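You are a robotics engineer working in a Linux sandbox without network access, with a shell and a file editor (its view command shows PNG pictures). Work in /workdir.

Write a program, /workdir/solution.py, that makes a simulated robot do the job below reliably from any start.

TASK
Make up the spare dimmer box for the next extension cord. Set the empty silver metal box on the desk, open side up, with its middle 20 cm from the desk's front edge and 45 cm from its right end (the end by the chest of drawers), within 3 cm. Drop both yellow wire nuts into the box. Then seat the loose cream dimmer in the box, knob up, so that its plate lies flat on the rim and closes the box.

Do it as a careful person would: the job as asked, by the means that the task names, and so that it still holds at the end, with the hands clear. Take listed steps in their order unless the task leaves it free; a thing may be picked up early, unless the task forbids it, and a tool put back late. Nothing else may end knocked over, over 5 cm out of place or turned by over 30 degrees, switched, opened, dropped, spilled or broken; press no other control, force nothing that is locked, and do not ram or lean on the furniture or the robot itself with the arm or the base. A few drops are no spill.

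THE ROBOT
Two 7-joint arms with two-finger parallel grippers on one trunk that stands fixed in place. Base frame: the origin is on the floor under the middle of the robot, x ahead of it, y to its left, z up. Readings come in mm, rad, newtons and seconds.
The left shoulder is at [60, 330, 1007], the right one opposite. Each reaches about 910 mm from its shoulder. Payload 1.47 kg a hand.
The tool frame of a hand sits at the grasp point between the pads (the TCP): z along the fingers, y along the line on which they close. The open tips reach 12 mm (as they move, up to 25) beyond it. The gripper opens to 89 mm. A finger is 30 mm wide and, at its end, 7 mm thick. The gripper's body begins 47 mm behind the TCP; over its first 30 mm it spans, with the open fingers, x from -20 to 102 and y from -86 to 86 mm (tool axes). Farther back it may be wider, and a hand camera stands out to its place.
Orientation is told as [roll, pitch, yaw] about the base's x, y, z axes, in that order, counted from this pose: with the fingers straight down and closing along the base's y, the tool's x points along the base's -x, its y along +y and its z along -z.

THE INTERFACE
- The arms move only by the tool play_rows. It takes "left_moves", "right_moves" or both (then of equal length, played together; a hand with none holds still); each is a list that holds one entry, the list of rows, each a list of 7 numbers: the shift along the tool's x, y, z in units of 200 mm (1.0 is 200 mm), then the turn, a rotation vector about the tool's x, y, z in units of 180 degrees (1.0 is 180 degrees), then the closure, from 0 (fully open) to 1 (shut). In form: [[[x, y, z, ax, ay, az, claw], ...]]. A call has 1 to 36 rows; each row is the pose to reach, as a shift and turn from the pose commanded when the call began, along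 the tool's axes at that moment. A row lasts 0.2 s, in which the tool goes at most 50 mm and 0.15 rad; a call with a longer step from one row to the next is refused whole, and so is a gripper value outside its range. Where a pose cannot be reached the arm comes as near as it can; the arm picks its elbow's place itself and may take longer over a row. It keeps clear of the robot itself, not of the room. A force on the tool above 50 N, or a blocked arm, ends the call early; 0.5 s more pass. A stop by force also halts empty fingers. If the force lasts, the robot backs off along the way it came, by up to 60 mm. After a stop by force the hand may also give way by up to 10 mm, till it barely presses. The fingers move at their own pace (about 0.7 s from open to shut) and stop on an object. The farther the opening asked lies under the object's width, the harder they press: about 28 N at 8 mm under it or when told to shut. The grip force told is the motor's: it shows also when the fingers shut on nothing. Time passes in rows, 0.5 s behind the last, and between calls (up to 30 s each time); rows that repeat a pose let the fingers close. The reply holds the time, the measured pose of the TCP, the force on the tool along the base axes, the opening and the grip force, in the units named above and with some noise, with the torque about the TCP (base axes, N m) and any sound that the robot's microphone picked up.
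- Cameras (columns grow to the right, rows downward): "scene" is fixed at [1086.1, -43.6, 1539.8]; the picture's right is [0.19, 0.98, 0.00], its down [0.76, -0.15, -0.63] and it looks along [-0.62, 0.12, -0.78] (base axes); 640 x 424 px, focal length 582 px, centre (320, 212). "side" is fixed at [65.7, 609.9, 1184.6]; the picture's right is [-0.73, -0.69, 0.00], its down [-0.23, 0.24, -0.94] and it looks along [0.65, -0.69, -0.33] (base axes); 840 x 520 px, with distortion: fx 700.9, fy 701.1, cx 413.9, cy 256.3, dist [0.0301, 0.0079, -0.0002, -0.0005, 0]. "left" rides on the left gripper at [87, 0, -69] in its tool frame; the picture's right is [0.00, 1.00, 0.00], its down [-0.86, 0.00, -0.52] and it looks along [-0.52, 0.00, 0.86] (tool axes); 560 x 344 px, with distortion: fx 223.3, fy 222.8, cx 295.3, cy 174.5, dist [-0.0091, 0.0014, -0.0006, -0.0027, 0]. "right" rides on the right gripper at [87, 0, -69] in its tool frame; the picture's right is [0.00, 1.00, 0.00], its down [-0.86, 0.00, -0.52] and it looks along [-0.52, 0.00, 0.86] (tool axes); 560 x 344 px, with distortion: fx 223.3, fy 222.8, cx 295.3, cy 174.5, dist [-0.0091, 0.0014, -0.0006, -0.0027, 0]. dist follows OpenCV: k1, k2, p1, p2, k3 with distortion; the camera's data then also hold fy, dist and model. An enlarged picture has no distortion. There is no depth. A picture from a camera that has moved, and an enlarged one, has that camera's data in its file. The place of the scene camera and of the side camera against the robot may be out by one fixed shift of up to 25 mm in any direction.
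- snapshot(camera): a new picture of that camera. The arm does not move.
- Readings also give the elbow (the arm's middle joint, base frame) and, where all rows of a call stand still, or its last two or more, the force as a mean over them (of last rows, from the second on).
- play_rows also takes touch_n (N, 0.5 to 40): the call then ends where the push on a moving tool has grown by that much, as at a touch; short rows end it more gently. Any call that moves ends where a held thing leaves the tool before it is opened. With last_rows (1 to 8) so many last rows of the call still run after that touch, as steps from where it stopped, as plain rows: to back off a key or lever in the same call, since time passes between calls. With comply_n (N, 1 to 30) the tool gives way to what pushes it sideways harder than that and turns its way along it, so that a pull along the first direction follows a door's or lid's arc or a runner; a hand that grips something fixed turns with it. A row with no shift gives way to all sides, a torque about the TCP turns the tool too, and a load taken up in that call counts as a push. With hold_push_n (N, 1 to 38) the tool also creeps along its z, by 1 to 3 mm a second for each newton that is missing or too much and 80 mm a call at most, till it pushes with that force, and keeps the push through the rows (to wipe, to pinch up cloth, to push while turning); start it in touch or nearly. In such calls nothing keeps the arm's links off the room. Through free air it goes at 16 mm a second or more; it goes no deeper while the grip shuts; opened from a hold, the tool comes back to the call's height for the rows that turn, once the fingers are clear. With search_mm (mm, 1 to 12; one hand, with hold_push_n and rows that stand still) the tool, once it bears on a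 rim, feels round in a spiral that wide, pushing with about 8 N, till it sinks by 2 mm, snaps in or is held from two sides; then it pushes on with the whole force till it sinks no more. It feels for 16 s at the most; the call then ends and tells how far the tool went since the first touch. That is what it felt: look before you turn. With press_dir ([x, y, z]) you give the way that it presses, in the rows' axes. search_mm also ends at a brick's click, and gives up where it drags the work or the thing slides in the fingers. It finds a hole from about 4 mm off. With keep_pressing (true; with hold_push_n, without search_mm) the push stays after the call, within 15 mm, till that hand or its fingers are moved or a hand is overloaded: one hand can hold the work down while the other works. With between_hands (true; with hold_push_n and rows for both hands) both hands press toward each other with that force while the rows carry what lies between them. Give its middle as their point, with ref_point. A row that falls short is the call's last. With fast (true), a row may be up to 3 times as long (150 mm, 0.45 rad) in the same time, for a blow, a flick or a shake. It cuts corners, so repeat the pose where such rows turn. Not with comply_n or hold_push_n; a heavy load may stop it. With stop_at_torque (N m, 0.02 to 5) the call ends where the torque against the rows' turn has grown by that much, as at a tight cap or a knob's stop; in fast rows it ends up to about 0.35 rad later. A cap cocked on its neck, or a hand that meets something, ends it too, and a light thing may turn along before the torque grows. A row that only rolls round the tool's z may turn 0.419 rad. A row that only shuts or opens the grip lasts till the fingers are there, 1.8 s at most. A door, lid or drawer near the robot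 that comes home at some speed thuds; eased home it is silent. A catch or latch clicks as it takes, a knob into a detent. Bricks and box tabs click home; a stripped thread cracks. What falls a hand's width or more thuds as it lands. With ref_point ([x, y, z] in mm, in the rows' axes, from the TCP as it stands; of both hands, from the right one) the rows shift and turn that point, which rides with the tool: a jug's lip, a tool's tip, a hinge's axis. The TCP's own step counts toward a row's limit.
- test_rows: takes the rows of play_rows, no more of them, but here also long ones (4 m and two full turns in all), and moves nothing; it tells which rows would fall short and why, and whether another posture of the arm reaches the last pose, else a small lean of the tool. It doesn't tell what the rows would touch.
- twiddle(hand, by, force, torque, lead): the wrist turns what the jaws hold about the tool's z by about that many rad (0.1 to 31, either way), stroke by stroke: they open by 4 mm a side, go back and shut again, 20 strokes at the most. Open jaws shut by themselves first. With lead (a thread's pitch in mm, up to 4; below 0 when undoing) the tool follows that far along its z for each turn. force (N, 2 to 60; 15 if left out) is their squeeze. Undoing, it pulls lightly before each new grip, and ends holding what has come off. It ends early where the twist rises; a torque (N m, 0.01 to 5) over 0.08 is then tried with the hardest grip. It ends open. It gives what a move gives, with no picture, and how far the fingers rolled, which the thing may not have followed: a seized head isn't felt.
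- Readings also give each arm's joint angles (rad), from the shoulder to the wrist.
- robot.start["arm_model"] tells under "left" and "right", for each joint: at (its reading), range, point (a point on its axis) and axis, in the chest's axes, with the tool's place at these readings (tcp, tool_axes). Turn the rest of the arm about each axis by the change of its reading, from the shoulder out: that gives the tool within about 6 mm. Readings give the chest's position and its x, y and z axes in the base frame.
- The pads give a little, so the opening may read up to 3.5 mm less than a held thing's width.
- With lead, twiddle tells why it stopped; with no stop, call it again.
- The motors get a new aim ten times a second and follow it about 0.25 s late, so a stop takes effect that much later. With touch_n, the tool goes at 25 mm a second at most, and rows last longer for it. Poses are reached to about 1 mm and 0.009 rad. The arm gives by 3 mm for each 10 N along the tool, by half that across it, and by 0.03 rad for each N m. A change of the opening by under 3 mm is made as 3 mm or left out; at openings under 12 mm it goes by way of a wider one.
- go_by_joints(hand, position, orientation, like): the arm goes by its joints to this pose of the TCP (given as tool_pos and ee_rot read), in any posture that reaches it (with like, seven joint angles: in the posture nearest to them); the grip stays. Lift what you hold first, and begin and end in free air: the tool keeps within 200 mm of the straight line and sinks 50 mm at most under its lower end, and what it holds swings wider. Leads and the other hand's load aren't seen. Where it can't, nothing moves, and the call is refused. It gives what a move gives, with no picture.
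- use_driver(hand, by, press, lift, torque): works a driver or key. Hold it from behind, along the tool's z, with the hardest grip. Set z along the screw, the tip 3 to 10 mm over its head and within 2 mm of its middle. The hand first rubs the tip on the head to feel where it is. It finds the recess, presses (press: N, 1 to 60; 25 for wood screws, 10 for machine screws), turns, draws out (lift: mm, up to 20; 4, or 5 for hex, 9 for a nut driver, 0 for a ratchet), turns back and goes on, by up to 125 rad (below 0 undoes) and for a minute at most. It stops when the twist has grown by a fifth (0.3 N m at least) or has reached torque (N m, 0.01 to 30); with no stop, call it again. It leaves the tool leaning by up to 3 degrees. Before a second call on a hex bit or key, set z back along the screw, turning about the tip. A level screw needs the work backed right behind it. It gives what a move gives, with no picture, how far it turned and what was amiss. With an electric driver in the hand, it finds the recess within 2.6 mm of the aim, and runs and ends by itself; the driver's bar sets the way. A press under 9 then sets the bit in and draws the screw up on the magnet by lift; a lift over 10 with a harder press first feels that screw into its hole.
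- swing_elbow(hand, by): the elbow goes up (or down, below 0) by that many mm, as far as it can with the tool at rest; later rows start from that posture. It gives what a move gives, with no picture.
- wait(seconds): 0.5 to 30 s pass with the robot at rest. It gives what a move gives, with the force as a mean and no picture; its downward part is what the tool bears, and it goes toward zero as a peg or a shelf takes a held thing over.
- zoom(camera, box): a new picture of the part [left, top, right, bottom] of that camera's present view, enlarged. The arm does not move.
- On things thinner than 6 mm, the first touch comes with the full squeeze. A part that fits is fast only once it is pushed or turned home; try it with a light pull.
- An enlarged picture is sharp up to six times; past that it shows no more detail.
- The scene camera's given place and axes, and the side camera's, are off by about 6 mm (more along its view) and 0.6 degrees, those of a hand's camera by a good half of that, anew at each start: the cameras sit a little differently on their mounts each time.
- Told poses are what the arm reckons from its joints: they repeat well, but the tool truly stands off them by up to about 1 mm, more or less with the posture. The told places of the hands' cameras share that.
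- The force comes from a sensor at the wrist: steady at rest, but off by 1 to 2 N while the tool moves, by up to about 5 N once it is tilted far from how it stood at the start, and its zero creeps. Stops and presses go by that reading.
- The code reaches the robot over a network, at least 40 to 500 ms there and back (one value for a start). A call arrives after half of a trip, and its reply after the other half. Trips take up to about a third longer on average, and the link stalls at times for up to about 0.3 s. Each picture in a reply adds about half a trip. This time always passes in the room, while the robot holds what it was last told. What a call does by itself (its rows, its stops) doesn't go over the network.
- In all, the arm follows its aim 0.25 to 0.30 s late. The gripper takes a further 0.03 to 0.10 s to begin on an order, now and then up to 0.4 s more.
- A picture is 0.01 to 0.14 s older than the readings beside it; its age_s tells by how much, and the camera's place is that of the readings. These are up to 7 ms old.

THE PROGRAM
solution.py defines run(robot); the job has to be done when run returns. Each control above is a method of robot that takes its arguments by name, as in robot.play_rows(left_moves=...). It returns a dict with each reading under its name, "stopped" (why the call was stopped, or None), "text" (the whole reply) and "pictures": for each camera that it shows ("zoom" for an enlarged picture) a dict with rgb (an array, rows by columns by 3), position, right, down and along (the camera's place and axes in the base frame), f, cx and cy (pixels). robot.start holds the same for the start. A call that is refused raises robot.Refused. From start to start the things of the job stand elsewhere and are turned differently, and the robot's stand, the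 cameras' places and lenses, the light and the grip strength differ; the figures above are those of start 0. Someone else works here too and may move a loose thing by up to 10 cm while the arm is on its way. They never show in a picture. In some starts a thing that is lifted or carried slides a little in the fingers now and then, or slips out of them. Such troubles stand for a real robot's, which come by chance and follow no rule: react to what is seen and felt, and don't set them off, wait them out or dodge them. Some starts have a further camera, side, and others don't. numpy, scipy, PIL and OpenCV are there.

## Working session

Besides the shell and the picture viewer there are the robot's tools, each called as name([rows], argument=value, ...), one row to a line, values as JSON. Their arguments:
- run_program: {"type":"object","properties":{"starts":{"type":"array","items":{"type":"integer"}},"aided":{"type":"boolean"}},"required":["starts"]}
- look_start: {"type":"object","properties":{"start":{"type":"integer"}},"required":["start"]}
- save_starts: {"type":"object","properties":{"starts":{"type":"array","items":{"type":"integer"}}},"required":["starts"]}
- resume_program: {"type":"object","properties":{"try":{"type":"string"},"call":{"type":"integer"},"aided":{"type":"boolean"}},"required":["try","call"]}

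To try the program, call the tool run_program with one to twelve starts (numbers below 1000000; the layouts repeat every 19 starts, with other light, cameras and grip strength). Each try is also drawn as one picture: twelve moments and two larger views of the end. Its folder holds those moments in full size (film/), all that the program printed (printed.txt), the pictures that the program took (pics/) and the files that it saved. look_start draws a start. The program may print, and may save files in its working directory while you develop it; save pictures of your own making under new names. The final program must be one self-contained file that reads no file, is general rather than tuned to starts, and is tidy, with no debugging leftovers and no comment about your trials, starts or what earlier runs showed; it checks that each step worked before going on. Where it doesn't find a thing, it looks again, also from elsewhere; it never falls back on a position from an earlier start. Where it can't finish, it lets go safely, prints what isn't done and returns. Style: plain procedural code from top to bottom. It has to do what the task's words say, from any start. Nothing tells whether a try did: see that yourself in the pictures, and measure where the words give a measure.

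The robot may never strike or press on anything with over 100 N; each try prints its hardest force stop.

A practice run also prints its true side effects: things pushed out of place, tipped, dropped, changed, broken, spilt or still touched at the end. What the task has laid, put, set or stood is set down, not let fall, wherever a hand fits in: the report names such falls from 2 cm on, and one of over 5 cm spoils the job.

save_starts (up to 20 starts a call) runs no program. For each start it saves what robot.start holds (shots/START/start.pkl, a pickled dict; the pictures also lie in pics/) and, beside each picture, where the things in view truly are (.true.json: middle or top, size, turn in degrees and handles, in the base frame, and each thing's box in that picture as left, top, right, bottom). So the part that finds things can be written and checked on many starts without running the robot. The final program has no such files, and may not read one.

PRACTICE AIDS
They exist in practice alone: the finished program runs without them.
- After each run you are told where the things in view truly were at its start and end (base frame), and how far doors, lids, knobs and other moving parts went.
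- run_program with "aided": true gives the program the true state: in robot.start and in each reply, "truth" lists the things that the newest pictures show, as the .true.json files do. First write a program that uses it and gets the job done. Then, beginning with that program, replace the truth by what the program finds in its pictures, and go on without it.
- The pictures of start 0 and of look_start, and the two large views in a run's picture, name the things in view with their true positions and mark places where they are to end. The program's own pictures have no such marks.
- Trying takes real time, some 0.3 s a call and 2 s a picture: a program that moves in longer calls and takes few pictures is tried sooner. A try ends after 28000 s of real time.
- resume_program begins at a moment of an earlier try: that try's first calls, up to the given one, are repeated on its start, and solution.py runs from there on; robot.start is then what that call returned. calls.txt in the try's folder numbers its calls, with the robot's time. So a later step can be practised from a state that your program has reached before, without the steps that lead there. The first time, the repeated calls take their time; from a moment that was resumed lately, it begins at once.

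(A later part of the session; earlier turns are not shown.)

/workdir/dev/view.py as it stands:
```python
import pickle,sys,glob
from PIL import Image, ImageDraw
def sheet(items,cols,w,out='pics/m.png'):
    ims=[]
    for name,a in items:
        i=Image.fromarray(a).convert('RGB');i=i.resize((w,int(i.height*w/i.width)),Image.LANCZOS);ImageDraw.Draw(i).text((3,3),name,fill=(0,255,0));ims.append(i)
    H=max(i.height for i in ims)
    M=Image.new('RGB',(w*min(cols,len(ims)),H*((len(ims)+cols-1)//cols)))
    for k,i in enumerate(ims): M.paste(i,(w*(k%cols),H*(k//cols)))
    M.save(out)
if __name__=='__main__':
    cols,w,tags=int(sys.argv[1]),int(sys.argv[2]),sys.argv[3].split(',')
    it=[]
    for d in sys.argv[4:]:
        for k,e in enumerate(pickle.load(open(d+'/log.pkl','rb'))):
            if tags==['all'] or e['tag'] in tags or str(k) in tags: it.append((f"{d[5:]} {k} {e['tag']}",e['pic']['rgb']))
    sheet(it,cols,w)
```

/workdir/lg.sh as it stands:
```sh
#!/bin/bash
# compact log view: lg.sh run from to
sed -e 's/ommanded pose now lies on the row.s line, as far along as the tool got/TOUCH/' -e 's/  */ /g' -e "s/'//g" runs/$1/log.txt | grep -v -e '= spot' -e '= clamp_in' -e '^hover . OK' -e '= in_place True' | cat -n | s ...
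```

```bash
cd /workdir && sed -n 365,585p dev/core.py
```

```text
# ---------------------------------------------------------------- Measuring rectangles

def spot(view, desk, colour, half, z, middle, span):
    """The rough frame of a rectangle of this colour and size near the middle, or None."""
    area = grid(level(middle, z), np.arange(-span[0], span[0], 2), np.arange(-span[1], span[1], 2))
    mask = colour(blurred(sample(view, area), 0.7)) * on_desk(desk, area)
    around = grid(level([0, 0], 0), np.arange(-80, 81, 2), np.arange(-80, 81, 2))
    best, frame = 0.42, None
    for yaw in np.radians(np.arange(-90, 90, 3)):
        out = outside(level([0, 0], 0, yaw), half, around)
        within, border = out < 0, (out > 1) & (out < 9)
        score = cv2.filter2D(mask, -1, within / within.sum() - border / border.sum(),
                             borderType=cv2.BORDER_CONSTANT)
        if score.max() > best:
            best, frame = score.max(), level(area.reshape(-1, 3)[score.argmax()], z, yaw)
    return frame


def outline(half, beyond=-np.inf):
    """Points along a rectangle's sides, from x = beyond on, and their outward normals."""
    along = np.linspace(-0.9, 0.9, 25)
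    normals = np.repeat([[1, 0, 0], [-1, 0, 0], [0, 1, 0], [0, -1, 0]], len(along), axis=0)
    points = (normals + normals[:, [1, 0, 2]] * np.tile(along, 4)[:, None]) * [*half, 0]
    return points[points[:, 0] > beyond], normals[points[:, 0] > beyond]


def edge_profiles(view, frame, points, normals, light, offsets, blur):
    """How steeply the light falls outward at these offsets from each point: plain and relative."""
    lines = points[:, None] + normals[:, None] * offsets[:, None]
    strips = [sample(view, frame[0] + (lines + normals[:, None, [1, 0, 2]] * aside) @ frame[1].T)
              for aside in np.linspace(-1.2, 1.2, 5)]
    seen, spacing = light(np.mean(strips, axis=0)), offsets[1] - offsets[0]
    fall = -gaussian_filter1d(seen, blur / spacing, order=1, mode='nearest') / spacing
    return fall, fall / (gaussian_filter1d(seen, blur / spacing, mode='nearest') + 15)


def edge_misfit(nudge, frame, eye, edges, points, normals, stiffness):
    frame = nudged(frame, nudge)
    eye, edges = local(frame, eye), local(frame, edges)
    hits = eye + (edges - eye) * eye[2] / (eye[2] - edges[:, 2:])
    return np.r_[((hits - points) * normals).sum(1), 0.02 * nudge[2], stiffness * nudge[3:5]]


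def fit_edges(view, frame, points, normals, light, widths, may_tilt):
    """Snap an outline to the edges near it. Returns its frame and the share of its worst side that fits."""
    for width in widths:
        offsets = np.arange(-width, width, 0.05)
        fall, contrast = edge_profiles(view, frame, points, normals, light, offsets, 0.2 + 0.05 * width)
        edges = frame[0] + (points + normals * offsets[fall.argmax(1), None]) @ frame[1].T
        best = least_squares(edge_misfit, np.zeros(6), loss='soft_l1', f_scale=0.15, max_nfev=60,
                             args=(frame, view['camera'][0], edges, points, normals, 0.02 if may_tilt else 50))
        frame = nudged(frame, best.x)
    fits = (np.abs(best.fun[:-3]) < 0.6) & (contrast.max(1) > 0.1)
    return frame, min(fits[(normals == side).all(1)].mean() for side in np.unique(normals, axis=0))


def fit_box(view, box, beyond=-np.inf):
    """The box's exact frame, if its rim shows within some mm of the given one."""
    points, normals = outline(BOX, beyond)
    offsets = np.arange(-14, 14, 0.25)
    contrast = edge_profiles(view, box, points, normals, steel_light, offsets, 0.6)[1]
    contrast = cv2.dilate(np.clip(contrast, 0, 0.2), np.ones((1, 5)))
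    steps = np.arange(-6, 6.1, 0.75)
    nudges = np.array([[x, y, 0, 0, 0, 0.8 * turn] for x, y, turn in product(steps, repeat=3)])
    outward = nudges @ np.c_[normals, np.cross(points, normals) / 50].T
    support = contrast[np.arange(len(points)), np.searchsorted(offsets, outward)].sum(1)
    box, share = fit_edges(view, nudged(box, nudges[support.argmax()]), points, normals, steel_light, [1.5], False)
    return box if share > 0.35 and abs(box[0][2] - RIM) < 8 else None


def fit_plate(view, dimmer, may_tilt=True):
    """The dimmer's exact frame, if its plate shows within a centimetre of the given one."""
    dimmer, share = fit_edges(view, dimmer, *outline(PLATE), cream_light, [12, 8, 4, 1.5], may_tilt)
    face = sample(view, grid(dimmer, np.arange(-52, 53, 2), np.arange(-30, 31, 2)))
    cream = np.mean(is_cream(face) - is_steel(face)) > 0.2
    return dimmer if cream and share > (0.55 if may_tilt else 0.25) else None


def clamp_in(view, box):
    """How much the clamp's strap stands out beyond the box's +x end, and where it is."""
    area = grid(level(box[0], DESK + 35, yaw_of(box)), np.arange(56, 84, 0.5), np.arange(-26, 26, 0.5))
    strap = np.zeros((21, 73), bool)
    strap[:13, 6:-6] = True
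    shape = (strap / strap.sum() - ~strap / (~strap).sum()).astype(np.float32)
    rgb = sample(view, area)
    score = cv2.matchTemplate(steel_light(rgb) * is_steel(rgb), shape, cv2.TM_CCORR)
    i, j = np.unravel_index(score.argmax(), score.shape)
    return score[i, j], area[i + 6, j + 36]


def lead_contrast(view, dimmer):
    """How clearly two thin dark leads run out from the plate's -x end."""
    area = grid(shifted(dimmer, [0, 0, -20]), -np.arange(66, 118, 0.5), np.arange(-45, 45, 0.5))
    light = blurred(np.log(sample(view, area)[..., 0] + 8), 1.2)
    dark = np.clip(np.minimum(np.roll(light, 6, 1), np.roll(light, -6, 1)) - light, -0.3, 0.6)
    rows = np.arange(len(dark))
    lines = np.rint([first + slope * rows for first in range(6, 40) for slope in np.arange(-0.1, 0.21, 0.02)])
    return sum(dark[rows, 90 + side * lines.astype(int)].mean(1).max() for side in (-1, 1))


def away_from_leads(dimmer, view):
    """The dimmer's frame the right way round. Curled leads don't show, but it was set down with them nearest."""
    return max(dimmer, turned(dimmer, np.pi),
               key=lambda way: (max(lead_contrast(view, way), 0.15), np.cos(yaw_of(way))))


# ---------------------------------------------------------------- Seeing wire nuts

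def yellow_blobs(view, threshold):
    """The yellow things that the view shows whole: (frame along their length, width, length)."""
    mask = (yellowness(blurred(view['rgb'], 0.9)) > threshold).astype(np.uint8)
    _, labels, stats, _ = cv2.connectedComponentsWithStats(mask)
    cut = {0, *labels[0], *labels[-1], *labels[:, 0], *labels[:, -1]}
    blobs = []
    for label in np.flatnonzero(stats[:, cv2.CC_STAT_AREA] >= 8):
        if label not in cut:
            points = unproject(view, np.argwhere(labels == label)[:, ::-1], DESK + 8)
            spread, ways = np.linalg.eigh(np.cov(points[:, :2].T))
            frame = level(points.mean(0), DESK + 8, np.arctan2(ways[1, 1], ways[0, 1]))
            blobs.append((frame, *4 * np.sqrt(np.abs(spread))))
    return blobs


def nut_near(view, place, radius):
    """The nut nearest to the place in a close view, as (frame, whether it lies), or None."""
    nuts = [(frame, length > 1.5 * width) for frame, width, length in yellow_blobs(view, 0.115)
            if 6.5 < width < 17 and length < 34 and apart(frame[0], place) < radius]
    return min(nuts, key=lambda nut: apart(nut[0][0], place), default=None)


def nuts_in_box(view, box):
    area = grid(raised(box, -30), np.arange(-53, 53, 0.5), np.arange(-31, 31, 0.5))
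    mask = (yellowness(blurred(sample(view, area), 1.2)) > 0.06).astype(np.uint8)
    cores = cv2.erode(mask, cv2.getStructuringElement(cv2.MORPH_ELLIPSE, (9, 9)))
    areas = cv2.connectedComponentsWithStats(cores)[2][1:, cv2.CC_STAT_AREA] / 4
    return int(np.sum((areas > 4) & (areas < 300)) + np.sum((areas > 105) & (areas < 300)))


# ---------------------------------------------------------------- Finding things

def surveys(arms, desk, side):
    """Views of the desk from one high place after another, beginning on this side."""
    for depth, height in ((70, 460), (140, 340)):
        for y in side * np.array([280, -280, 60, -60, 460, -460]):
            arm = arm_for(arms, y)
            hover(arm, [desk[0][0] + depth, y], height, tilt=0.5)
            yield look(arm)


def inspect_box(arm, desk, place):
    """Measure the box from straight above. Returns (arm, box, view), or None if it isn't there."""
    for _ in range(3):
        hover(arm, place, 210)
        view = look(arm, level(place, RIM)[0], 92)
        box = spot(view, desk, is_steel, BOX, RIM, place, (130, 150))
        if box is None:
            return None
        if apart(box[0], place) < 12:
            box = fit_box(view, box)
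            return box and (arm, max(box, turned(box, np.pi), key=lambda way: clamp_in(view, way)[0]), view)
        place = box[0]
    return None


def find_box(arms, desk, arm, place):
    found = None if place is None else inspect_box(arm, desk, place)
    if found:
        return found
    for view in surveys(arms, desk, arm['side']):
        box = spot(view, desk, is_steel, BOX, RIM, view['camera'][0], (330, 400))
        found = box and inspect_box(arm_for(arms, box[0][1]), desk, box[0])
        if found:
            return found
    raise GiveUp('no metal box was found standing open side up')


def inspect_nut(arm, place):
    """Measure a nut from straight above. Returns (arm, nut, whether it lies, view), or None."""
    for _ in range(3):
        hover(arm, place, 200, gap=32)
        view = look(arm, place, 60)
        found = nut_near(view, place, 50)
        if found is None:
            return None
        if apart(found[0][0], place) < 15:
            return arm, *found, view
        place = found[0][0]
    return None


def find_loose_nut(arms, desk, side, box):
    for view in surveys(arms, desk, side):
        places = [frame[0] for frame, width, length in yellow_blobs(view, 0.115)
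                  if 5 < width < 22 and length < 45 and on_desk(desk, frame[0], -8)
                  and outside(box, BOX, frame[0]) > 2]
        for place in sorted(places, key=lambda place: apart(place, view['camera'][0])):
            found = inspect_nut(arm_for(arms, place[1]), place)
            if found and outside(box, BOX, found[1][0]) > 2:
                return found
    return None


def inspect_dimmer(arm, desk, place):
    """Measure the dimmer's plate from straight above. Returns (dimmer, view), or None."""
    for _ in range(3):
        hover(arm, place, 230)
        view = look(arm, place, 135)
        dimmer = spot(view, desk, is_cream, PLATE, place[2], place, (150, 180))
        if dimmer is None:
            return None
        if apart(dimmer[0], place) < 20:
            exact = fit_plate(view, dimmer)
            if exact is None or exact[1][2, 2] > np.cos(0.06):
                exact = fit_plate(view, dimmer, may_tilt=False) or exact
            return exact and (exact, view)
        place = dimmer[0]
    return None


def find_dimmer(arms, desk):
```

```bash
cd /workdir && n=$(./lg.sh 018_start0 | grep -n FAULT | head -1 | cut -d: -f1); ./lg.sh 018_start0 $n $((n+90))
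```

```text
82 FAULT (-15, -88, 36)
83 let_go r OK t 131.1 [641. -58.1 844. -0. -0.22 0. ] e F [-0.2, 0.3, 0.4] o 88.7 
84 let_go r OK t 132.6 [640.8 -58. 898.9 -0. -0.22 0. ] e [-0.2 0.1 -0.1] F [-0.4, 0.6, 0.1] o 88.7 
85  LOOK 26 settle_dimmer [(gal, [666, 31, 780], 0, 0), (yel, [690, 42, 772], -141, 0), (yel, [690, 22, 772], 0, 0), (cre, [658, -60, 773], -4, 0)]
86  = fit_edges (<[657.8 30.3 798.7] [-2.3 1.4 -0.1]>, 0.76)
87  = settle_dimmer False
88  LOOK 27 inspect_dimmer [(gal, [666, 31, 780], 0, 0), (yel, [690, 42, 772], -141, 0), (yel, [690, 22, 772], 0, 0), (cre, [658, -60, 773], -4, 0)]
89  LOOK 28 inspect_dimmer [(gal, [666, 31, 780], 0, 0), (yel, [690, 42, 772], -141, 0), (yel, [690, 22, 772], 0, 0), (cre, [658, -60, 773], -4, 0)]
90  = fit_edges (<[657.7 -60.9 783.9] [ 0.3 -0.4 -3.6]>, 1.00)
91  = fit_edges (<[657.8 -60.9 783.8] [ 0. -0. -3.6]>, 1.00)
92  = take_dimmer_off None
93  LOOK 29 inspect_box [(gal, [666, 31, 780], 0, 0), (yel, [690, 42, 772], -141, 0), (yel, [690, 22, 772], 0, 0), (cre, [658, -60, 773], -4, 0)]
94  = fit_edges (<[657.6 30.4 800.7] [-0. -0. 0.2]>, 1.00)
95  = nuts_in_box 2
96  LOOK 30 surveys [(gal, [666, 31, 780], 0, 0), (yel, [690, 42, 772], -141, 0), (yel, [690, 22, 772], 0, 0), (cre, [658, -60, 773], -4, 0)]
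97  LOOK 31 inspect_dimmer [(gal, [666, 31, 780], 0, 0), (yel, [690, 42, 772], -141, 0), (yel, [690, 22, 772], 0, 0), (cre, [658, -60, 773], -4, 0)]
98  = fit_edges (<[657.9 -61.1 783.9] [ 0.6 -0.2 -3.7]>, 1.00)
99  = fit_edges (<[658. -61.1 784. ] [ 0. -0. -3.7]>, 1.00)
100  = lead_contrast 0.81
101  = lead_contrast -0.01
102  LOOK 32 inspect_box [(gal, [666, 31, 780], 0, 0), (yel, [690, 42, 772], -141, 0), (yel, [690, 22, 772], 0, 0), (cre, [658, -60, 773], -4, 0)]
103  = fit_edges (<[657.1 30.1 801.4] [ 0. -0. 0.3]>, 1.00)
104 approach r OK t 150.8 [655.9 -61.7 845.7 -0. -0.22 -0.06] e [-0.6 -0.7 -0.1] F [-0.1, 0.5, 0.5] o 88.7 
105  LOOK 33 pick_dimmer [(gal, [666, 31, 780], 0, 0), (yel, [690, 42, 772], -141, 0), (yel, [690, 22, 772], 0, 0), (cre, [658, -60, 773], -4, 0)]
106  = fit_edges (<[658.2 -60.8 783.7] [ 0. 0. -3.6]>, 1.00)
107 close_on r OK t 154.4 [657.2 -60.2 790.7 -0. -0.22 -0.06] e [0.5 0.5 0.2] F [-0.1, 0.3, 0.4] o 81.9 
108 close_on r OK t 155.8 [657.2 -60.2 791.1 0. -0.22 -0.06] e F [-0.3, 0.2, 0.7] o 68.7 
109  = close_on True
110 put_dimmer_in r OK t 157.2 [646.1 -78.6 832.6 -0. -0.22 0. ] e [-0.5 0.8 -0.2] F [-0.1, 0.6, -0.4] o 68.7 
111  LOOK 34 held_plate [(gal, [666, 31, 780], 0, 0), (yel, [690, 42, 772], -141, 0), (yel, [690, 22, 772], 0, 0), (cre, [647, -80, 814], 0, 0)]
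112  = fit_edges (<[646.7 -80.1 824.1] [-0. 0.5 0.1]>, 0.88)
113 put_dimmer_in r OK t 160.0 [620.7 31. 846. 0. -0.23 0.01] e [-0.8 -0.4 0.1] F [-0.3, 0.6, -0.6] o 68.7 
114  LOOK 35 put_dimmer_in [(gal, [666, 31, 780], 0, 0), (yel, [690, 42, 772], -141, 0), (yel, [690, 22, 772], 0, 0), (cre, [623, 30, 828], 1, 1)]
115  = fit_edges (<[657.3 30.1 800.9] [ 0. -0. 0.3]>, 1.00)
116 put_dimmer_in r OK t 168.7 [656.4 32.3 829. 0. -0.23 0.02] e [-0.2 0.7 -0.4] F [-0.1, 0.5, -0.6] o 68.7 
117  LOOK 36 held_plate [(gal, [666, 31, 780], 0, 0), (yel, [690, 42, 772], -141, 0), (yel, [690, 22, 772], 0, 0), (cre, [658, 32, 811], 1, 1)]
118  = fit_edges (<[657. 31.8 820.8] [0.1 0.2 0.8]>, 0.92)
119 lower_onto_rim r OK t 170.2 [655. 31. 829.7 -0. -0.24 0.01] e [0.3 0.3 0.6] F [-0.2, 0.3, -0.7] o 68.7 
120 lower_onto_rim r NOT t 173.8 [654.2 30.6 813.4 -0. -0.23 0.01] e [-0.5 -0.1 4.3] F [0.0, 0.5, 0.8] [-0.08, 0.05, -0.01] o 68.7 TOUCH 
121  LOOK 37 held_plate [(gal, [665, 30, 780], 0, 0), (yel, [690, 41, 772], -141, 0), (yel, [690, 21, 772], 0, 0), (cre, [656, 30, 795], 0, 0)]
122  = fit_edges (<[655. 29.9 805.1] [-0. 0.4 0.2]>, 0.92)
123 slide_home r OK t 177.5 [659. 31. 811.6 -0. -0.23 0.01] e [ 0.6 0.2 -1.8] F [-1.2, 0.9, 2.5] o 68.7 
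124 let_go r OK t 178.6 [659.1 30.5 810.5 -0. -0.23 0.01] e F [-0.2, 0.5, 0.3] o 88.7 
125 let_go r OK t 180.1 [659.3 30.4 865.3 -0. -0.23 0.01] e [ 0.2 -0.1 -0.2] F [-0.2, 0.4, 0.2] o 88.7 
126  LOOK 38 settle_dimmer [(gal, [668, 31, 780], 0, 0), (yel, [692, 41, 772], -141, 0), (yel, [692, 21, 772], 0, 0), (cre, [661, 31, 793], 0, 0)]
127  = fit_edges (<[659.9 29.7 803. ] [-0.2 -0.4 0.2]>, 1.00)
128  = leads_stick_out True
129  = settle_dimmer False
130  LOOK 39 inspect_dimmer [(gal, [668, 31, 780], 0, 0), (yel, [692, 41, 772], -141, 0), (yel, [692, 21, 772], 0, 0), (cre, [661, 31, 793], 0, 0)]
131  = fit_edges (<[659.9 29.9 803.8] [ 0.5 -0.1 0.2]>, 1.00)
132  = fit_edges (<[659.9 29.9 803.8] [ 0. -0. 0.2]>, 1.00)
133 approach r OK t 184.8 [658.1 29.6 867.8 -0.01 -0.22 0. ] e [ 0.4 -0.3 -0.8] F [-0.1, 0.3, 0.1] o 88.7 
134  LOOK 40 pick_dimmer [(gal, [668, 31, 780], 0, 0), (yel, [692, 41, 772], -141, 0), (yel, [692, 21, 772], 0, 0), (cre, [661, 31, 793], 0, 0)]
135  = fit_edges (<[659.9 30.3 803.4] [0. 0. 0.3]>, 1.00)
136 close_on r OK t 188.2 [657.5 30.4 813.8 0. -0.22 -0. ] e [-0.2 0.2 0.7] F [-0.1, 0.3, 0.3] o 81.9 
137 close_on r OK t 189.4 [657.5 30.5 814. 0. -0.22 -0. ] e F [-0.3, 0.4, 0.6] o 68.7 
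138  = close_on True
139 take_dimmer_off r OK t 195.8 [663.5 29.8 939.3 0.01 -1.19 -0.01] e [ 0.5 -0.3 0.1] F [-1.0, 1.4, -0.4] o 68.7 
140 take_dimmer_off r OK t 198.5 [619.5 30.3 856.4 0. -0.21 0.01] e [-0.5 0.4 0.3] F [-0.1, 0.4, -0.5] o 68.7 
141 carry r OK t 200.6 [656.3 -61.3 837.6 -0. -0.22 0. ] e [ 0.2 -0.5 -0.2] F [-0.1, 0.4, -0.6] o 68.7 
142 set_down r NOT t 204.9 [656.3 -61.1 794.4 0. -0.22 -0. ] e [0. 0.2 5.6] F [-0.1, 0.3, 0.7] [-0.08, 0.03, -0.02] o 68.7 TOUCH 
143 let_go r OK t 206.0 [656.3 -60.9 794.4 0. -0.22 -0. ] e F [-0.2, 0.6, 0.5] o 88.7 
144 let_go r OK t 207.5 [656.4 -60.8 849.6 0. -0.22 -0. ] e [0.1 0.1 0.2] F [-0.1, 0.5, 0.2] o 88.7 
145  LOOK 41 inspect_dimmer [(gal, [668, 31, 780], 0, 0), (yel, [692, 42, 772], -142, 0), (yel, [692, 22, 772], -1, 0), (cre, [659, -61, 773], 0, 0)]
146  LOOK 42 inspect_dimmer [(gal, [668, 31, 780], 0, 0), (yel, [692, 42, 772], -142, 0), (yel, [692, 22, 772], -1, 0), (cre, [659, -61, 773], 0, 0)]
147  = fit_edges (<[658.2 -61.4 784. ] [-0.2 -0.9 0.1]>, 1.00)
148  = fit_edges (<[658.5 -61.5 784. ] [ 0. -0. 0.1]>, 1.00)
149  = take_dimmer_off None
150  LOOK 43 inspect_box [(gal, [668, 31, 780], 0, 0), (yel, [692, 42, 772], -142, 0), (yel, [692, 22, 772], -1, 0), (cre, [659, -61, 773], 0, 0)]
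151  = fit_edges (<[659.7 30.7 800.9] [ 0. -0. -0.2]>, 1.00)
152  = nuts_in_box 2
153  LOOK 44 surveys [(gal, [668, 31, 780], 0, 0), (yel, [692, 42, 772], -142, 0), (yel, [692, 22, 772], -1, 0), (cre, [659, -61, 773], 0, 0)]
154  LOOK 45 inspect_dimmer [(gal, [668, 31, 780], 0, 0), (yel, [692, 42, 772], -142, 0), (yel, [692, 22, 772], -1, 0), (cre, [659, -61, 773], 0, 0)]
155  = fit_edges (<[658.7 -61.8 784. ] [ 0.4 0. -0. ]>, 1.00)
156  = fit_edges (<[658.7 -61.8 784. ] [ 0. 0. -0.]>, 1.00)
157  = lead_contrast -0.02
158  = lead_contrast 0.00
159  LOOK 46 inspect_box [(gal, [668, 31, 780], 0, 0), (yel, [692, 42, 772], -142, 0), (yel, [692, 22, 772], -1, 0), (cre, [659, -61, 773], 0, 0)]
160  = fit_edges (<[659.7 31.1 800.8] [ 0. -0. -0.2]>, 1.00)
161 approach r OK t 224.6 [658. -61. 846.2 0. -0.22 0. ] e [0.8 0.8 0.4] F [0.0, 0.6, 0.5] o 88.7 
162  LOOK 47 pick_dimmer [(gal, [668, 31, 780], 0, 0), (yel, [692, 42, 772], -142, 0), (yel, [692, 22, 772], -1, 0), (cre, [659, -61, 773], 0, 0)]
163  = fit_edges (<[658.9 -61.6 783.8] [-0. 0. 0.1]>, 1.00)
164 close_on r OK t 228.4 [657.1 -62.5 791. 0. -0.22 -0. ] e [-0.3 -0.9 0.3] F [0.0, -0.1, 0.6] o 81.9 
165 close_on r OK t 229.6 [657.1 -62.1 791.1 0. -0.22 0. ] e F [-0.2, 0.6, 0.7] o 68.7 
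166  = close_on True
167 put_dimmer_in r OK t 231.1 [647.7 -79.2 831.8 -0. -0.22 -0.01] e [ 0.2 0.2 -0.3] F [-0.3, 0.4, -0.4] o 68.7 
168  LOOK 48 held_plate [(gal, [668, 31, 780], 0, 0), (yel, [692, 42, 772], -142, 0), (yel, [692, 22, 772], -1, 0), (cre, [650, -80, 814], -1, 1)]
169  = fit_edges (<[649.1 -79.9 823.5] [-0.5 1.1 -0.7]>, 0.88)
170 put_dimmer_in r OK t 233.7 [622.6 31.6 845.6 0.01 -0.24 0. ] e [-0.6 -0.2 0.5] F [-0.1, 0.6, -0.4] o 68.7 
171  LOOK 49 put_dimmer_in [(gal, [668, 31, 780], 0, 0), (yel, [692, 42, 772], -142, 0), (yel, [692, 22, 772], -1, 0), (cre, [625, 32, 827], 0, 1)]
172  = fit_edges (<[659.3 30.9 800.8] [ 0. -0. -0.5]>, 1.00)
```

```bash
cd /workdir && python dev/view.py 2 640 32,38 runs/018_start0 && for s in 5 6 11; do echo == $s; n=$(./lg.sh 018_start$s | grep -n FAULT | head -1 | cut -d: -f1); W=170 ./lg.sh 018_start$s $n $((n+75)) | sed -e 's/(yel[^)]*), //g'; done
```

```text
== 5
82 FAULT (-25, -45, 36)
83 let_go r OK t 142.4 [684.4 -11. 843.3 -0. -0.22 0.04] e F [0.0, -0.1, -0.1] o 88.8 
84 let_go r OK t 144.1 [684.6 -10.9 898.2 -0. -0.22 0.04] e [ 0.2 0.1 -0.1] F [0.3, -0.5, -0.4] o 88.8 
85  LOOK 26 settle_dimmer [(gal, [716, 37, 780], 2, 0), (cre, [697, -63, 773], -11, 0)]
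86  = fit_edges (<[710.2 35.6 798.9] [0.1 1.8 1.9]>, 0.80)
87  = settle_dimmer False
88  LOOK 27 inspect_dimmer [(gal, [716, 37, 780], 2, 0), (cre, [697, -63, 773], -11, 0)]
89  LOOK 28 inspect_dimmer [(gal, [716, 37, 780], 2, 0), (cre, [697, -63, 773], -11, 0)]
90  = fit_edges (<[697.9 -64.3 783. ] [ 0.3 -0.5 -11.3]>, 1.00)
91  = fit_edges (<[698. -64.3 783.1] [ 0. -0. -11.3]>, 1.00)
92  = take_dimmer_off None
93  LOOK 29 inspect_box [(gal, [716, 37, 780], 2, 0), (cre, [697, -63, 773], -11, 0)]
94  = fit_edges (<[709.7 35.5 800.7] [ 0. -0. 1.9]>, 0.96)
95  = nuts_in_box 2
96  LOOK 30 surveys [(gal, [716, 37, 780], 2, 0), (cre, [697, -63, 773], -11, 0)]
97  LOOK 31 inspect_dimmer [(gal, [716, 37, 780], 2, 0), (cre, [697, -63, 773], -11, 0)]
98  = fit_edges (<[698.1 -64.5 783. ] [ 0.5 -0.2 -11.2]>, 1.00)
99  = fit_edges (<[698.2 -64.4 783. ] [ 0. -0. -11.2]>, 1.00)
100  = lead_contrast 0.61
101  = lead_contrast -0.02
102  LOOK 32 inspect_box [(gal, [716, 37, 780], 2, 0), (cre, [697, -63, 773], -11, 0)]
103  = fit_edges (<[709.7 35.7 800.5] [ 0. -0. 1.9]>, 0.96)
104 approach r OK t 166.2 [697.2 -63.7 844.1 0. -0.22 -0.19] e [ 0.5 0.4 -0.8] F [0.1, -0.3, -0.2] o 88.8 
105  LOOK 33 pick_dimmer [(gal, [716, 37, 780], 2, 0), (cre, [697, -63, 773], -11, 0)]
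106  = fit_edges (<[698.3 -64. 783. ] [ 0. 0. -11.1]>, 1.00)
107 close_on r OK t 170.0 [696.7 -63.2 789.6 0. -0.22 -0.19] e [-0.1 0.5 -0.2] F [0.1, -0.3, 0.2] o 82.0 
108 close_on r OK t 171.2 [696.8 -63.6 789.7 0. -0.22 -0.19] e F [0.6, -0.3, 0.2] o 68.8 
109  = close_on True
110 put_dimmer_in r OK t 173.2 [701.9 -74.2 830.8 -0. -0.22 0.03] e [ 0. 0.4 -0.4] F [0.4, -0.4, -1.4] o 68.8 
111  LOOK 34 held_plate [(gal, [716, 37, 780], 2, 0), (cre, [703, -73, 814], 2, 0)]
112  = fit_edges (<[703.1 -74.3 823.5] [-0.2 0.9 1.8]>, 0.84)
113 put_dimmer_in r OK t 177.0 [673. 33.7 845. 0. -0.23 0.04] e [-0.4 -0.8 1.2] F [0.3, -0.2, -0.9] o 68.8 
114  LOOK 35 put_dimmer_in [(gal, [716, 37, 780], 2, 0), (cre, [674, 34, 828], 2, 1)]
115  = fit_edges (<[709.1 35.6 800.5] [ 0. -0. 1.8]>, 0.96)
116 put_dimmer_in r OK t 186.5 [708.2 36. 827.3 -0. -0.24 0.03] e [ 0.4 0.3 -0.6] F [0.3, -0.6, -0.9] o 68.8 
117  LOOK 36 held_plate [(gal, [716, 37, 780], 2, 0), (cre, [709, 37, 811], 2, 1)]
118  = fit_edges (<[709.9 36.2 820.2] [-0.1 -0.2 1.7]>, 0.88)
119 lower_onto_rim r OK t 188.2 [705.4 36. 828.4 -0. -0.24 0.03] e [-0.1 0.6 0.8] F [0.4, -0.7, -0.9] o 68.8 
120 lower_onto_rim r NOT t 190.8 [704.8 35.8 818.5 0. -0.23 0.03] e [-0.7 0.4 10.9] F [0.3, -0.4, -2.0] [0.06, 0.03, 0.04] o 68.8 TOUCH 
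121  LOOK 37 held_plate [(gal, [716, 37, 780], 2, 0), (cre, [706, 36, 802], 2, 1)]
122  = fit_edges (<[706.9 35.6 811.4] [0.3 0.3 1.7]>, 0.88)
123 lower_onto_rim r OK t 192.7 [705.5 35.9 823. -0.01 -0.23 0.04] e [ 0.5 -0.6 1.5] F [0.2, -0.2, -1.0] o 68.8 
124 lower_onto_rim r NOT t 194.7 [705.1 35.9 818.5 -0.01 -0.23 0.04] e [ 0.1 -0.6 10.9] F [0.1, -0.3, -2.6] [0.06, 0.04, 0.03] o 68.8 TOUCH 
125  LOOK 38 held_plate [(gal, [715, 37, 780], 2, 0), (cre, [707, 36, 803], 2, 1)]
126  = fit_edges (<[707.3 35.5 812.2] [-0.3 -0.1 2.2]>, 0.92)
127 lower_onto_rim r OK t 196.5 [706. 36. 822.8 0. -0.23 0.03] e [1. 0.7 1.3] F [0.4, -0.4, -1.0] o 68.8 
128 lower_onto_rim r NOT t 198.3 [705.4 35.3 818.9 0. -0.23 0.03] e [ 0.4 0. 12.1] F [0.4, 0.0, -1.7] [0.03, 0.02, 0.04] o 68.8 TOUCH 
129  LOOK 39 held_plate [(gal, [715, 36, 780], 2, 0), (cre, [706, 36, 802], 2, 0)]
130  = fit_edges (<[706.8 35.5 811.3] [0.1 0.4 1.7]>, 0.88)
131 lower_onto_rim r OK t 200.2 [705.7 36.9 822.2 0. -0.24 0.03] e [0. 0.1 0.3] F [0.3, -0.2, -1.0] o 68.8 
132 lower_onto_rim r NOT t 203.3 [705.4 36.7 811.8 0. -0.24 0.03] e [-0.3 -0.1 3.7] F [0.9, -0.1, 0.5] [0.03, 0.07, 0.01] o 68.8 TOUCH 
133  LOOK 40 held_plate [(gal, [715, 38, 780], 2, 0), (cre, [706, 37, 795], 2, 1)]
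134  = fit_edges (<[706.6 36.6 804.2] [ 0.1 -0.4 1.8]>, 0.92)
135 slide_home r OK t 207.5 [710.2 35.6 809.7 -0. -0.23 0.03] e [ 0.2 -0.2 -2.1] F [-0.4, 0.8, 0.4] o 68.8 
136 let_go r OK t 208.8 [710.9 35.7 808.5 -0. -0.23 0.03] e F [0.2, -0.5, -0.2] o 88.8 
137 let_go r OK t 210.5 [710.5 35.9 864.3 0. -0.23 0.03] e [-0.4 0.2 0.8] F [0.1, -0.5, 0.0] o 88.8 
138  LOOK 41 settle_dimmer [(gal, [718, 37, 780], 2, 0), (cre, [711, 36, 793], 2, 0)]
139  = fit_edges (<[711.6 35.2 802.2] [-0.1 -0.5 1.6]>, 1.00)
140  = leads_stick_out True
141  = settle_dimmer False
142  LOOK 42 inspect_dimmer [(gal, [718, 37, 780], 2, 0), (cre, [711, 36, 793], 2, 0)]
143  = fit_edges (<[711.9 35.1 802.3] [-0.1 0.3 1.6]>, 1.00)
144  = fit_edges (<[711.8 35.1 802.3] [-0. 0. 1.6]>, 1.00)
145 approach r OK t 216.2 [709.6 35.2 867.5 0. -0.22 0.03] e [-0.1 0.2 0.5] F [0.5, 0.1, 0.5] o 88.8 
146  LOOK 43 pick_dimmer [(gal, [718, 37, 780], 2, 0), (cre, [711, 36, 793], 2, 0)]
147  = fit_edges (<[711.7 35.4 802.5] [-0. 0. 1.7]>, 1.00)
148 close_on r OK t 220.3 [709.1 35.2 811.6 0. -0.22 0.03] e [-0.4 -0.2 -0.6] F [0.2, -0.3, 0.3] o 82.0 
149 close_on r OK t 221.8 [709.1 35.5 812.1 0. -0.22 0.03] e F [-0.1, 0.6, 0.5] o 68.8 
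150  = close_on True
151 take_dimmer_off r OK t 228.2 [715.9 35.9 937.1 -0.01 -1.18 0.04] e [ 0.4 0.1 -1.2] F [0.5, -0.7, -1.3] o 68.8 
152 take_dimmer_off r OK t 230.9 [671.6 35.1 855.7 -0. -0.22 0.03] e [-0.9 0.7 0.5] F [0.3, -0.4, -1.1] o 68.8 
153 carry r OK t 233.2 [696.3 -64. 837.6 0. -0.22 -0. ] e [ 0.2 -0. -0.2] F [0.3, -0.4, -0.9] o 68.8 
154 set_down r NOT t 237.5 [696. -64.2 792.4 0. -0.22 -0. ] e [-0.3 -0.2 3.6] F [0.3, -0.6, 0.3] [0.05, 0.02, 0.02] o 68.8 TOUCH 
155 let_go r OK t 239.0 [696. -64.2 792.5 0. -0.22 -0. ] e F [0.1, -0.5, 0.1] o 88.8 
156 let_go r OK t 240.7 [696.1 -64.4 848.2 0. -0.22 -0. ] e [ 0.1 -0.2 0.7] F [0.2, -0.6, -0.2] o 88.8 
157  LOOK 44 inspect_dimmer [(gal, [718, 34, 780], 2, 0), (cre, [698, -63, 773], 0, 0)]
== 6
82 FAULT (-28, -32, 36)
83 let_go r OK t 119.2 [624.7 -97.3 845.9 0. -0.23 -0. ] e F [0.3, -0.2, 0.0] o 88.8 
84 let_go r OK t 120.7 [624.6 -97.2 900.3 0. -0.23 -0. ] e [-0.1 0.1 -0.6] F [0.3, -0.2, 0.1] o 88.8 
85  LOOK 26 settle_dimmer [(gal, [663, -66, 780], 0, 0), (cre, [630, -98, 814], -1, 0)]
86  = fit_edges (<[665.8 -69. 808.3] [ 8.1 27.9 5.5]>, 0.00)
87  = settle_dimmer False
88  LOOK 27 inspect_dimmer [(gal, [663, -66, 780], 0, 0), (cre, [630, -98, 814], -1, 0)]
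89  LOOK 28 inspect_dimmer [(gal, [663, -66, 780], 0, 0), (cre, [630, -98, 814], -1, 0)]
90  = fit_edges (<[629. -97.1 825.7] [ 0.1 -0.5 -1.3]>, 0.64)
91  = fit_edges (<[629.1 -97.1 825.8] [ 0. -0. -1.3]>, 0.72)
92 approach r OK t 126.5 [625.9 -96.9 890.3 0.01 -0.22 -0.02] e [-1. 0.2 -0.2] F [0.4, -0.1, -0.1] o 88.8 
93  LOOK 29 pick_dimmer [(gal, [663, -66, 780], 0, 0), (cre, [630, -98, 814], -1, 0)]
94  = fit_edges (<[629.5 -96.8 825.7] [ 0. 0. -1.3]>, 0.60)
95 close_on r OK t 129.8 [628.1 -97.5 835.6 -0. -0.22 -0.02] e [ 0.8 -0.8 0.2] F [0.4, 0.0, 0.3] o 82.0 
96 close_on r OK t 130.8 [628. -97.4 835.5 -0.01 -0.23 -0.02] e F [0.2, 0.1, 0.3] o 68.7 
97  = close_on True
98 take_dimmer_off r OK t 136.4 [661.3 -65.4 939.5 0.01 -1.18 -0.01] e [ 0.7 -0.3 0.2] F [0.3, -0.7, -1.2] o 68.7 
99 take_dimmer_off r OK t 138.9 [617.9 -64.3 856.5 0. -0.21 -0. ] e [0.3 0.8 0.3] F [0.3, 0.0, -0.5] o 68.7 
100 carry r OK t 141.7 [ 601.8 -220. 838.2 -0. -0.23 -0. ] e [ 0. -0.5 0.4] F [0.3, 0.0, -0.7] o 68.7 
101 set_down r NOT t 145.8 [ 602. -220.4 794.8 -0. -0.22 -0. ] e [ 0.2 -0.4 6. ] F [0.6, 0.1, 0.7] [-0.03, 0.11, 0.03] o 68.7 TOUCH 
102 let_go r OK t 147.0 [ 601.9 -220.4 794.7 -0. -0.22 -0. ] e F [0.3, 0.1, 0.4] o 88.8 
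103 let_go r OK t 148.5 [ 601.8 -220.6 849.5 -0. -0.22 -0. ] e [-0.1 -0.2 -0.2] F [0.3, 0.2, 0.2] o 88.8 
104  LOOK 30 inspect_dimmer [(gal, [663, -66, 780], 0, 0), (cre, [605, -221, 773], 0, 0)]
105  LOOK 31 inspect_dimmer [(gal, [663, -66, 780], 0, 0), (cre, [605, -221, 773], 0, 0)]
106  LOOK 32 inspect_dimmer [(gal, [663, -66, 780], 0, 0), (cre, [605, -221, 773], 0, 0)]
107  = fit_edges (<[ 603.7 -220.3 786. ] [ 0.5 0.8 -0.4]>, 0.88)
108  = fit_edges (<[ 603.4 -220.2 785.9] [-0. 0. -0.4]>, 0.88)
109  = take_dimmer_off None
110  LOOK 33 inspect_box [(gal, [663, -66, 780], 0, 0), (cre, [605, -221, 773], 0, 0)]
111  = fit_edges (<[654.6 -65. 801.3] [ 0. -0. -0.]>, 0.80)
112  = nuts_in_box 2
113  LOOK 34 surveys [(gal, [663, -66, 780], 0, 0), (cre, [605, -221, 773], 0, 0)]
114  LOOK 35 inspect_dimmer [(gal, [663, -66, 780], 0, 0), (cre, [605, -221, 773], 0, 0)]
115  = fit_edges (<[ 603.7 -220.4 786. ] [ 0.5 1. -0.3]>, 1.00)
116  = fit_edges (<[ 603.4 -220.4 786. ] [ 0. 0. -0.3]>, 1.00)
117  = lead_contrast 0.49
118  = lead_contrast -0.00
119  LOOK 36 inspect_box [(gal, [663, -66, 780], 0, 0), (cre, [605, -221, 773], 0, 0)]
120  = fit_edges (<[654.6 -65. 801.2] [ 0. -0. 0.]>, 0.76)
121 approach r OK t 166.7 [ 602.4 -221.1 848.1 0. -0.22 -0. ] e [ 0.6 -0.8 0.3] F [0.4, 0.2, 0.2] o 88.8 
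122  LOOK 37 pick_dimmer [(gal, [663, -66, 780], 0, 0), (cre, [605, -221, 773], 0, 0)]
123  = fit_edges (<[ 604.6 -220.1 785. ] [ 0. 0. -0.2]>, 0.96)
124 close_on r OK t 170.2 [ 603. -219.9 791.9 0. -0.22 -0. ] e [-0.1 0.2 0.1] F [0.4, 0.3, 0.1] o 82.0 
125 close_on r OK t 171.5 [ 602.8 -219.9 791.7 0. -0.22 -0. ] e F [0.3, 0.2, 0.2] o 68.7 
126  = close_on True
127 put_dimmer_in r OK t 173.3 [ 643. -175.4 831.7 0. -0.22 -0. ] e [ 0.2 -0.6 -0.2] F [0.3, 0.1, -0.7] o 68.7 
128  LOOK 38 held_plate [(gal, [663, -66, 780], 0, 0), (cre, [645, -175, 813], 0, 0)]
129  = fit_edges (<[ 644.3 -174.4 823.5] [ 0.6 1. -0.3]>, 0.88)
130 put_dimmer_in r OK t 175.8 [617.9 -65.4 845.5 -0.01 -0.24 0.01] e [-0.3 0.5 0.1] F [0.2, 0.3, -0.8] o 68.7 
131  LOOK 39 put_dimmer_in [(gal, [663, -66, 780], 0, 0), (cre, [620, -66, 827], 0, 1)]
132  = fit_edges (<[654.7 -64.9 801.5] [ 0. -0. -0.1]>, 0.96)
133 put_dimmer_in r OK t 184.1 [653.6 -65.3 829.2 -0.02 -0.23 -0. ] e [ 0.4 0.5 -0.5] F [0.1, -0.2, -0.5] o 68.7 
134  LOOK 40 held_plate [(gal, [664, -68, 780], 2, 0), (cre, [656, -66, 810], 0, 1)]
135  = fit_edges (<[655.7 -65.1 820.9] [-0.5 0.3 -0.4]>, 0.92)
136 lower_onto_rim r OK t 185.4 [651. -65.5 829.7 -0.01 -0.24 0.01] e [ 0.4 -0.4 -0. ] F [0.3, -0.1, -0.7] o 68.7 
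137 lower_onto_rim r NOT t 187.8 [651. -64.8 822.4 -0.01 -0.24 0.01] e [ 0.4 0.3 12.7] F [0.0, 0.2, 0.8] [-0.08, 0.08, 0.01] o 68.7 TOUCH 
138  LOOK 41 held_plate [(gal, [664, -68, 780], 2, 0), (cre, [653, -65, 804], 0, 1)]
139  = fit_edges (<[652.6 -64.4 814.3] [-0.2 -0.1 0.1]>, 0.92)
140 lower_onto_rim r OK t 189.1 [650.8 -64.8 825.1 -0. -0.23 -0. ] e [-0.3 -0.3 -0.3] F [0.2, 0.0, -1.0] o 68.7 
141 lower_onto_rim r NOT t 190.7 [651.1 -64.3 822.8 -0.01 -0.23 -0. ] e [-0. 0.2 13.2] F [0.0, 0.2, 0.5] [-0.08, 0.06, 0.01] o 68.7 TOUCH 
142  LOOK 42 held_plate [(gal, [664, -68, 780], 2, 0), (cre, [654, -65, 804], 0, 1)]
143  = fit_edges (<[652.8 -64.2 814.1] [ 0. 0.3 -0.4]>, 0.96)
144 lower_onto_rim r OK t 192.0 [650.5 -66.4 825.7 0. -0.24 0.01] e [-0.5 -0.7 -0.1] F [0.0, -0.1, -0.7] o 68.7 
145 lower_onto_rim r NOT t 193.6 [650.9 -66.6 822.7 -0.01 -0.24 0. ] e [-0.1 -0.9 12.6] F [-0.1, -0.1, 0.3] [-0.05, 0.09, 0.02] o 68.7 TOUCH 
146  LOOK 43 held_plate [(gal, [664, -68, 780], 2, 0), (cre, [653, -67, 804], 0, 1)]
147  = fit_edges (<[652.7 -66. 814.4] [ 0.1 -0.1 0.1]>, 0.88)
148 lower_onto_rim r OK t 194.9 [650.9 -63.9 825.1 -0.01 -0.24 -0.01] e [-0. 0.1 -0.6] F [0.1, 0.3, -0.6] o 68.7 
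149 lower_onto_rim r NOT t 196.7 [651.2 -63.6 822.7 -0.01 -0.24 -0.01] e [ 0.3 0.4 12.9] F [0.1, 0.3, 0.7] [-0.1, 0.09, 0.01] o 68.7 TOUCH 
150  LOOK 44 held_plate [(gal, [664, -68, 780], 2, 0), (cre, [654, -64, 804], 0, 1)]
151  = fit_edges (<[652.8 -63.4 814.5] [-0.1 -0.1 -0.3]>, 0.64)
152 lower_onto_rim r OK t 198.0 [650.8 -66.9 825.6 -0.01 -0.24 0.01] e [-0.3 -0.4 -0.1] F [0.2, 0.1, -0.8] o 68.7 
153 lower_onto_rim r NOT t 199.7 [651.4 -67.1 822. -0.01 -0.24 0.01] e [ 0.3 -0.6 12.3] F [0.4, -0.6, 0.0] [-0.07, 0.09, 0.03] o 68.7 TOUCH 
154  LOOK 45 held_plate [(gal, [664, -68, 780], 2, 0), (cre, [654, -68, 803], 0, 1)]
155  = fit_edges (<[653.4 -66.8 813.5] [-0.1 0. 0.1]>, 0.88)
156 lower_onto_rim r OK t 201.0 [651. -64.4 825.2 -0.01 -0.24 -0.01] e [0.3 0.7 0.2] F [0.4, 0.3, -1.1] o 68.7 
157 lower_onto_rim r NOT t 202.7 [651.5 -64.2 822.6 -0.01 -0.24 -0. ] e [ 0.8 0.9 12.6] F [0.2, 0.4, 0.7] [-0.09, 0.06, 0.02] o 68.7 TOUCH 
== 11
108 FAULT (-35, 0, 36)
109 let_go r OK t 166.8 [624.9 36. 843. -0. -0.21 0.01] e F [0.4, 0.3, 0.3] o 88.8 
110 let_go r OK t 168.4 [624.4 36. 898. -0. -0.21 0.01] e [-0.5 0. 0. ] F [0.2, 0.1, 0.2] o 88.8 
111  LOOK 35 settle_dimmer [(gal, [668, 36, 780], 0, 0), (cre, [650, 36, 799], 0, 6)]
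112  = fit_edges (<[651.4 36.5 807.9] [0.4 5.4 0.3]>, 1.00)
113  = leads_stick_out True
114  = settle_dimmer False
115  LOOK 36 inspect_dimmer [(gal, [668, 36, 780], 0, 0), (cre, [650, 36, 799], 0, 6)]
116  = fit_edges (<[651.8 36.7 808.8] [0.1 5.9 0.3]>, 0.96)
117 approach r OK t 173.8 [650.4 36.9 873.7 0. -0.12 0.01] e [-0.2 0.2 -0. ] F [0.3, -0.2, 0.4] o 88.8 
118  LOOK 37 pick_dimmer [(gal, [668, 36, 780], 0, 0), (cre, [650, 36, 799], 0, 6)]
119  = fit_edges (<[651.9 36.7 808.3] [0.1 5.9 0.3]>, 1.00)
120 close_on r OK t 177.7 [650.2 37. 818.3 0. -0.12 0.01] e [-0.5 0.4 0. ] F [0.2, 0.0, 0.1] o 82.1 
121 close_on r OK t 178.9 [650.4 36.8 818.6 0. -0.12 0.01] e F [0.4, -0.3, 0.4] o 68.8 
122  = close_on True
123 take_dimmer_off r OK t 185.8 [666.8 36. 938.1 -0.01 -1.18 0.01] e [ 0. -0.5 0.1] F [1.5, 1.1, -0.6] o 68.8 
124 take_dimmer_off r OK t 188.4 [624. 36.7 855.2 0. -0.22 0. ] e [0.2 0.3 0.3] F [0.1, 0.1, -0.5] o 68.8 
125 carry r OK t 192.2 [ 513.2 -203.2 837.3 0. -0.22 -0. ] e [ 0.2 -0.1 -0.5] F [0.3, 0.2, -0.8] o 68.8 
126 set_down r NOT t 196.5 [ 513.5 -202.3 793.2 -0. -0.22 0. ] e [0.3 0.9 4.4] F [0.5, 0.0, 0.5] [-0.01, 0.12, 0.01] o 68.8 TOUCH 
127 let_go r OK t 197.7 [ 512.7 -202.5 793.3 0. -0.22 -0. ] e F [0.3, 0.4, 0.3] o 88.8 
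128 let_go r OK t 199.4 [ 513. -203.1 847.9 -0. -0.22 0. ] e [ 0.3 -0.6 -0.4] F [0.2, 0.1, 0.2] o 88.8 
129  LOOK 38 inspect_dimmer [(gal, [668, 36, 780], 0, 0), (cre, [515, -203, 773], 0, 0)]
130  = fit_edges (<[661.1 36.6 800. ] [0.6 0. 0.2]>, 0.80)
131  = fit_edges (<[661.1 36.7 800. ] [0. 0. 0.2]>, 0.80)
132  = take_dimmer_off None
133  LOOK 39 inspect_box [(gal, [668, 36, 780], 0, 0), (cre, [515, -203, 773], 0, 0)]
134  = fit_edges (<[660.7 36.5 800.1] [ 0. -0. 0.2]>, 0.96)
135  = nuts_in_box 2
136  LOOK 40 surveys [(gal, [668, 36, 780], 0, 0), (cre, [515, -203, 773], 0, 0)]
137  LOOK 41 inspect_dimmer [(gal, [668, 36, 780], 0, 0), (cre, [515, -203, 773], 0, 0)]
138  = fit_edges (<[ 515.9 -202.1 782.9] [ 1.5 -0.2 0. ]>, 1.00)
139  = fit_edges (<[ 515.9 -202. 782.9] [ 0. 0. -0.]>, 1.00)
140  = lead_contrast 0.49
141  = lead_contrast -0.00
142  LOOK 42 inspect_box [(gal, [668, 36, 780], 0, 0), (cre, [515, -203, 773], 0, 0)]
143  = fit_edges (<[661.1 36.6 799.6] [ 0. -0. 0.3]>, 1.00)
144 approach r OK t 217.1 [ 514.3 -201.9 844.9 0.01 -0.23 -0. ] e [-0.1 0.1 0.1] F [0.5, 0.2, 0.5] o 88.8 
145  LOOK 43 pick_dimmer [(gal, [668, 36, 780], 0, 0), (cre, [515, -203, 773], 0, 0)]
146  = fit_edges (<[ 516.2 -202. 782.8] [ 0. 0. -0.]>, 0.84)
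147 close_on r OK t 221.0 [ 514.8 -202.4 789.3 -0. -0.22 -0. ] e [ 0.2 -0.4 -0.4] F [0.5, 0.1, 0.5] o 82.1 
148 close_on r OK t 222.5 [ 514.8 -202.5 789.4 -0. -0.22 -0. ] e F [0.5, 0.1, 0.4] o 68.8 
149  = close_on True
150 put_dimmer_in r NOT t 224.1 [ 549.9 -169.7 830.5 -0.01 -0.22 -0. ] e [-100.3 -95.7 0.3] F [0.1, -0.4, 0.3] [0.05, 0.03, 0.02] o 54.8 e held thing left the tool; the c
151  LOOK 44 held_plate [(gal, [668, 36, 780], 0, 0), (cre, [526, -183, 783], 1, 54)]
152  = fit_edges (<[ 556.7 -159.3 819.7] [-7.9 21.9 11.5]>, 0.04)
153  LOOK 45 put_dimmer_in [(gal, [668, 36, 780], 0, 0), (cre, [526, -183, 783], 1, 54)]
154  = fit_edges (<[657.9 39.8 794.2] [ 0. -0. -5.2]>, 0.00)
155 let_go r OK t 226.5 [ 549.9 -169.6 830.5 -0. -0.22 -0. ] e F [0.2, 0.2, 0.4] o 88.8 
156 let_go r OK t 228.2 [ 550.4 -169.3 885.4 -0. -0.22 0. ] e [ 0.5 0.3 -0.1] F [0.6, 0.3, 0.4] o 88.8 
157  LOOK 46 settle_dimmer [(gal, [668, 36, 780], 0, 0), (cre, [526, -183, 783], 1, 54)]
158  = fit_edges (<[660.6 36.5 798.8] [ 0.1 -0.3 0.2]>, 0.88)
159  = settle_dimmer False
160  LOOK 47 inspect_dimmer [(gal, [668, 36, 780], 0, 0), (cre, [526, -183, 783], 1, 54)]
161  = fit_edges (<[660.7 36.8 799.7] [0.3 0. 0.1]>, 0.88)
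162  = fit_edges (<[660.7 36.8 799.7] [0. 0. 0.1]>, 0.88)
163  = take_dimmer_off None
164  LOOK 48 inspect_box [(gal, [668, 36, 780], 0, 0), (cre, [526, -183, 783], 1, 54)]
165  = fit_edges (<[661.2 36.7 800.2] [ 0. -0. 0.3]>, 0.96)
166  = nuts_in_box 2
167  LOOK 49 surveys [(gal, [668, 36, 780], 0, 0), (cre, [526, -183, 783], 1, 54)]
168  LOOK 50 inspect_dimmer [(gal, [668, 36, 780], 0, 0), (cre, [526, -183, 783], 1, 54)]
169  = fit_edges (<[ 519.7 -178.9 785.5] [ 25.6 -9.1 -17.9]>, 0.04)
170  = fit_edges (<[ 524.1 -177.6 772.8] [ 0. -0. -18.]>, 0.08)
171  LOOK 51 surveys [(gal, [668, 36, 780], 0, 0), (cre, [526, -183, 783], 1, 54)]
172  LOOK 52 inspect_dimmer [(gal, [668, 36, 780], 0, 0), (cre, [526, -183, 783], 1, 54)]
173  LOOK 53 surveys [(gal, [668, 36, 780], 0, 0), (cre, [526, -183, 783], 1, 54)]
174  LOOK 54 inspect_dimmer [(gal, [668, 36, 780], 0, 0), (cre, [526, -183, 783], 1, 54)]
175  = fit_edges (<[ 520.7 -179.5 784.9] [ 29.6 -6.9 -17.5]>, 0.16)
176  = fit_edges (<[ 523.9 -179. 772.6] [ -0. -0. -17.6]>, 0.08)
177  LOOK 55 surveys [(gal, [668, 36, 780], 0, 0), (cre, [526, -183, 783], 1, 54)]
178  LOOK 56 inspect_dimmer [(gal, [668, 36, 780], 0, 0), (cre, [526, -183, 783], 1, 54)]
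179  = fit_edges (<[ 521.4 -181.1 790. ] [ 32.5 -6.2 -18.5]>, 0.12)
180  = fit_edges (<[ 523.3 -179.7 772.9] [ 0. -0. -17.6]>, 0.20)
181  LOOK 57 surveys [(gal, [668, 36, 780], 0, 0), (cre, [526, -183, 783], 1, 54)]
182  LOOK 58 surveys [(gal, [668, 36, 780], 0, 0), (cre, [526, -183, 783], 1, 54)]
183  LOOK 59 inspect_dimmer [(gal, [668, 36, 780], 0, 0), (cre, [526, -183, 783], 1, 54)]
```

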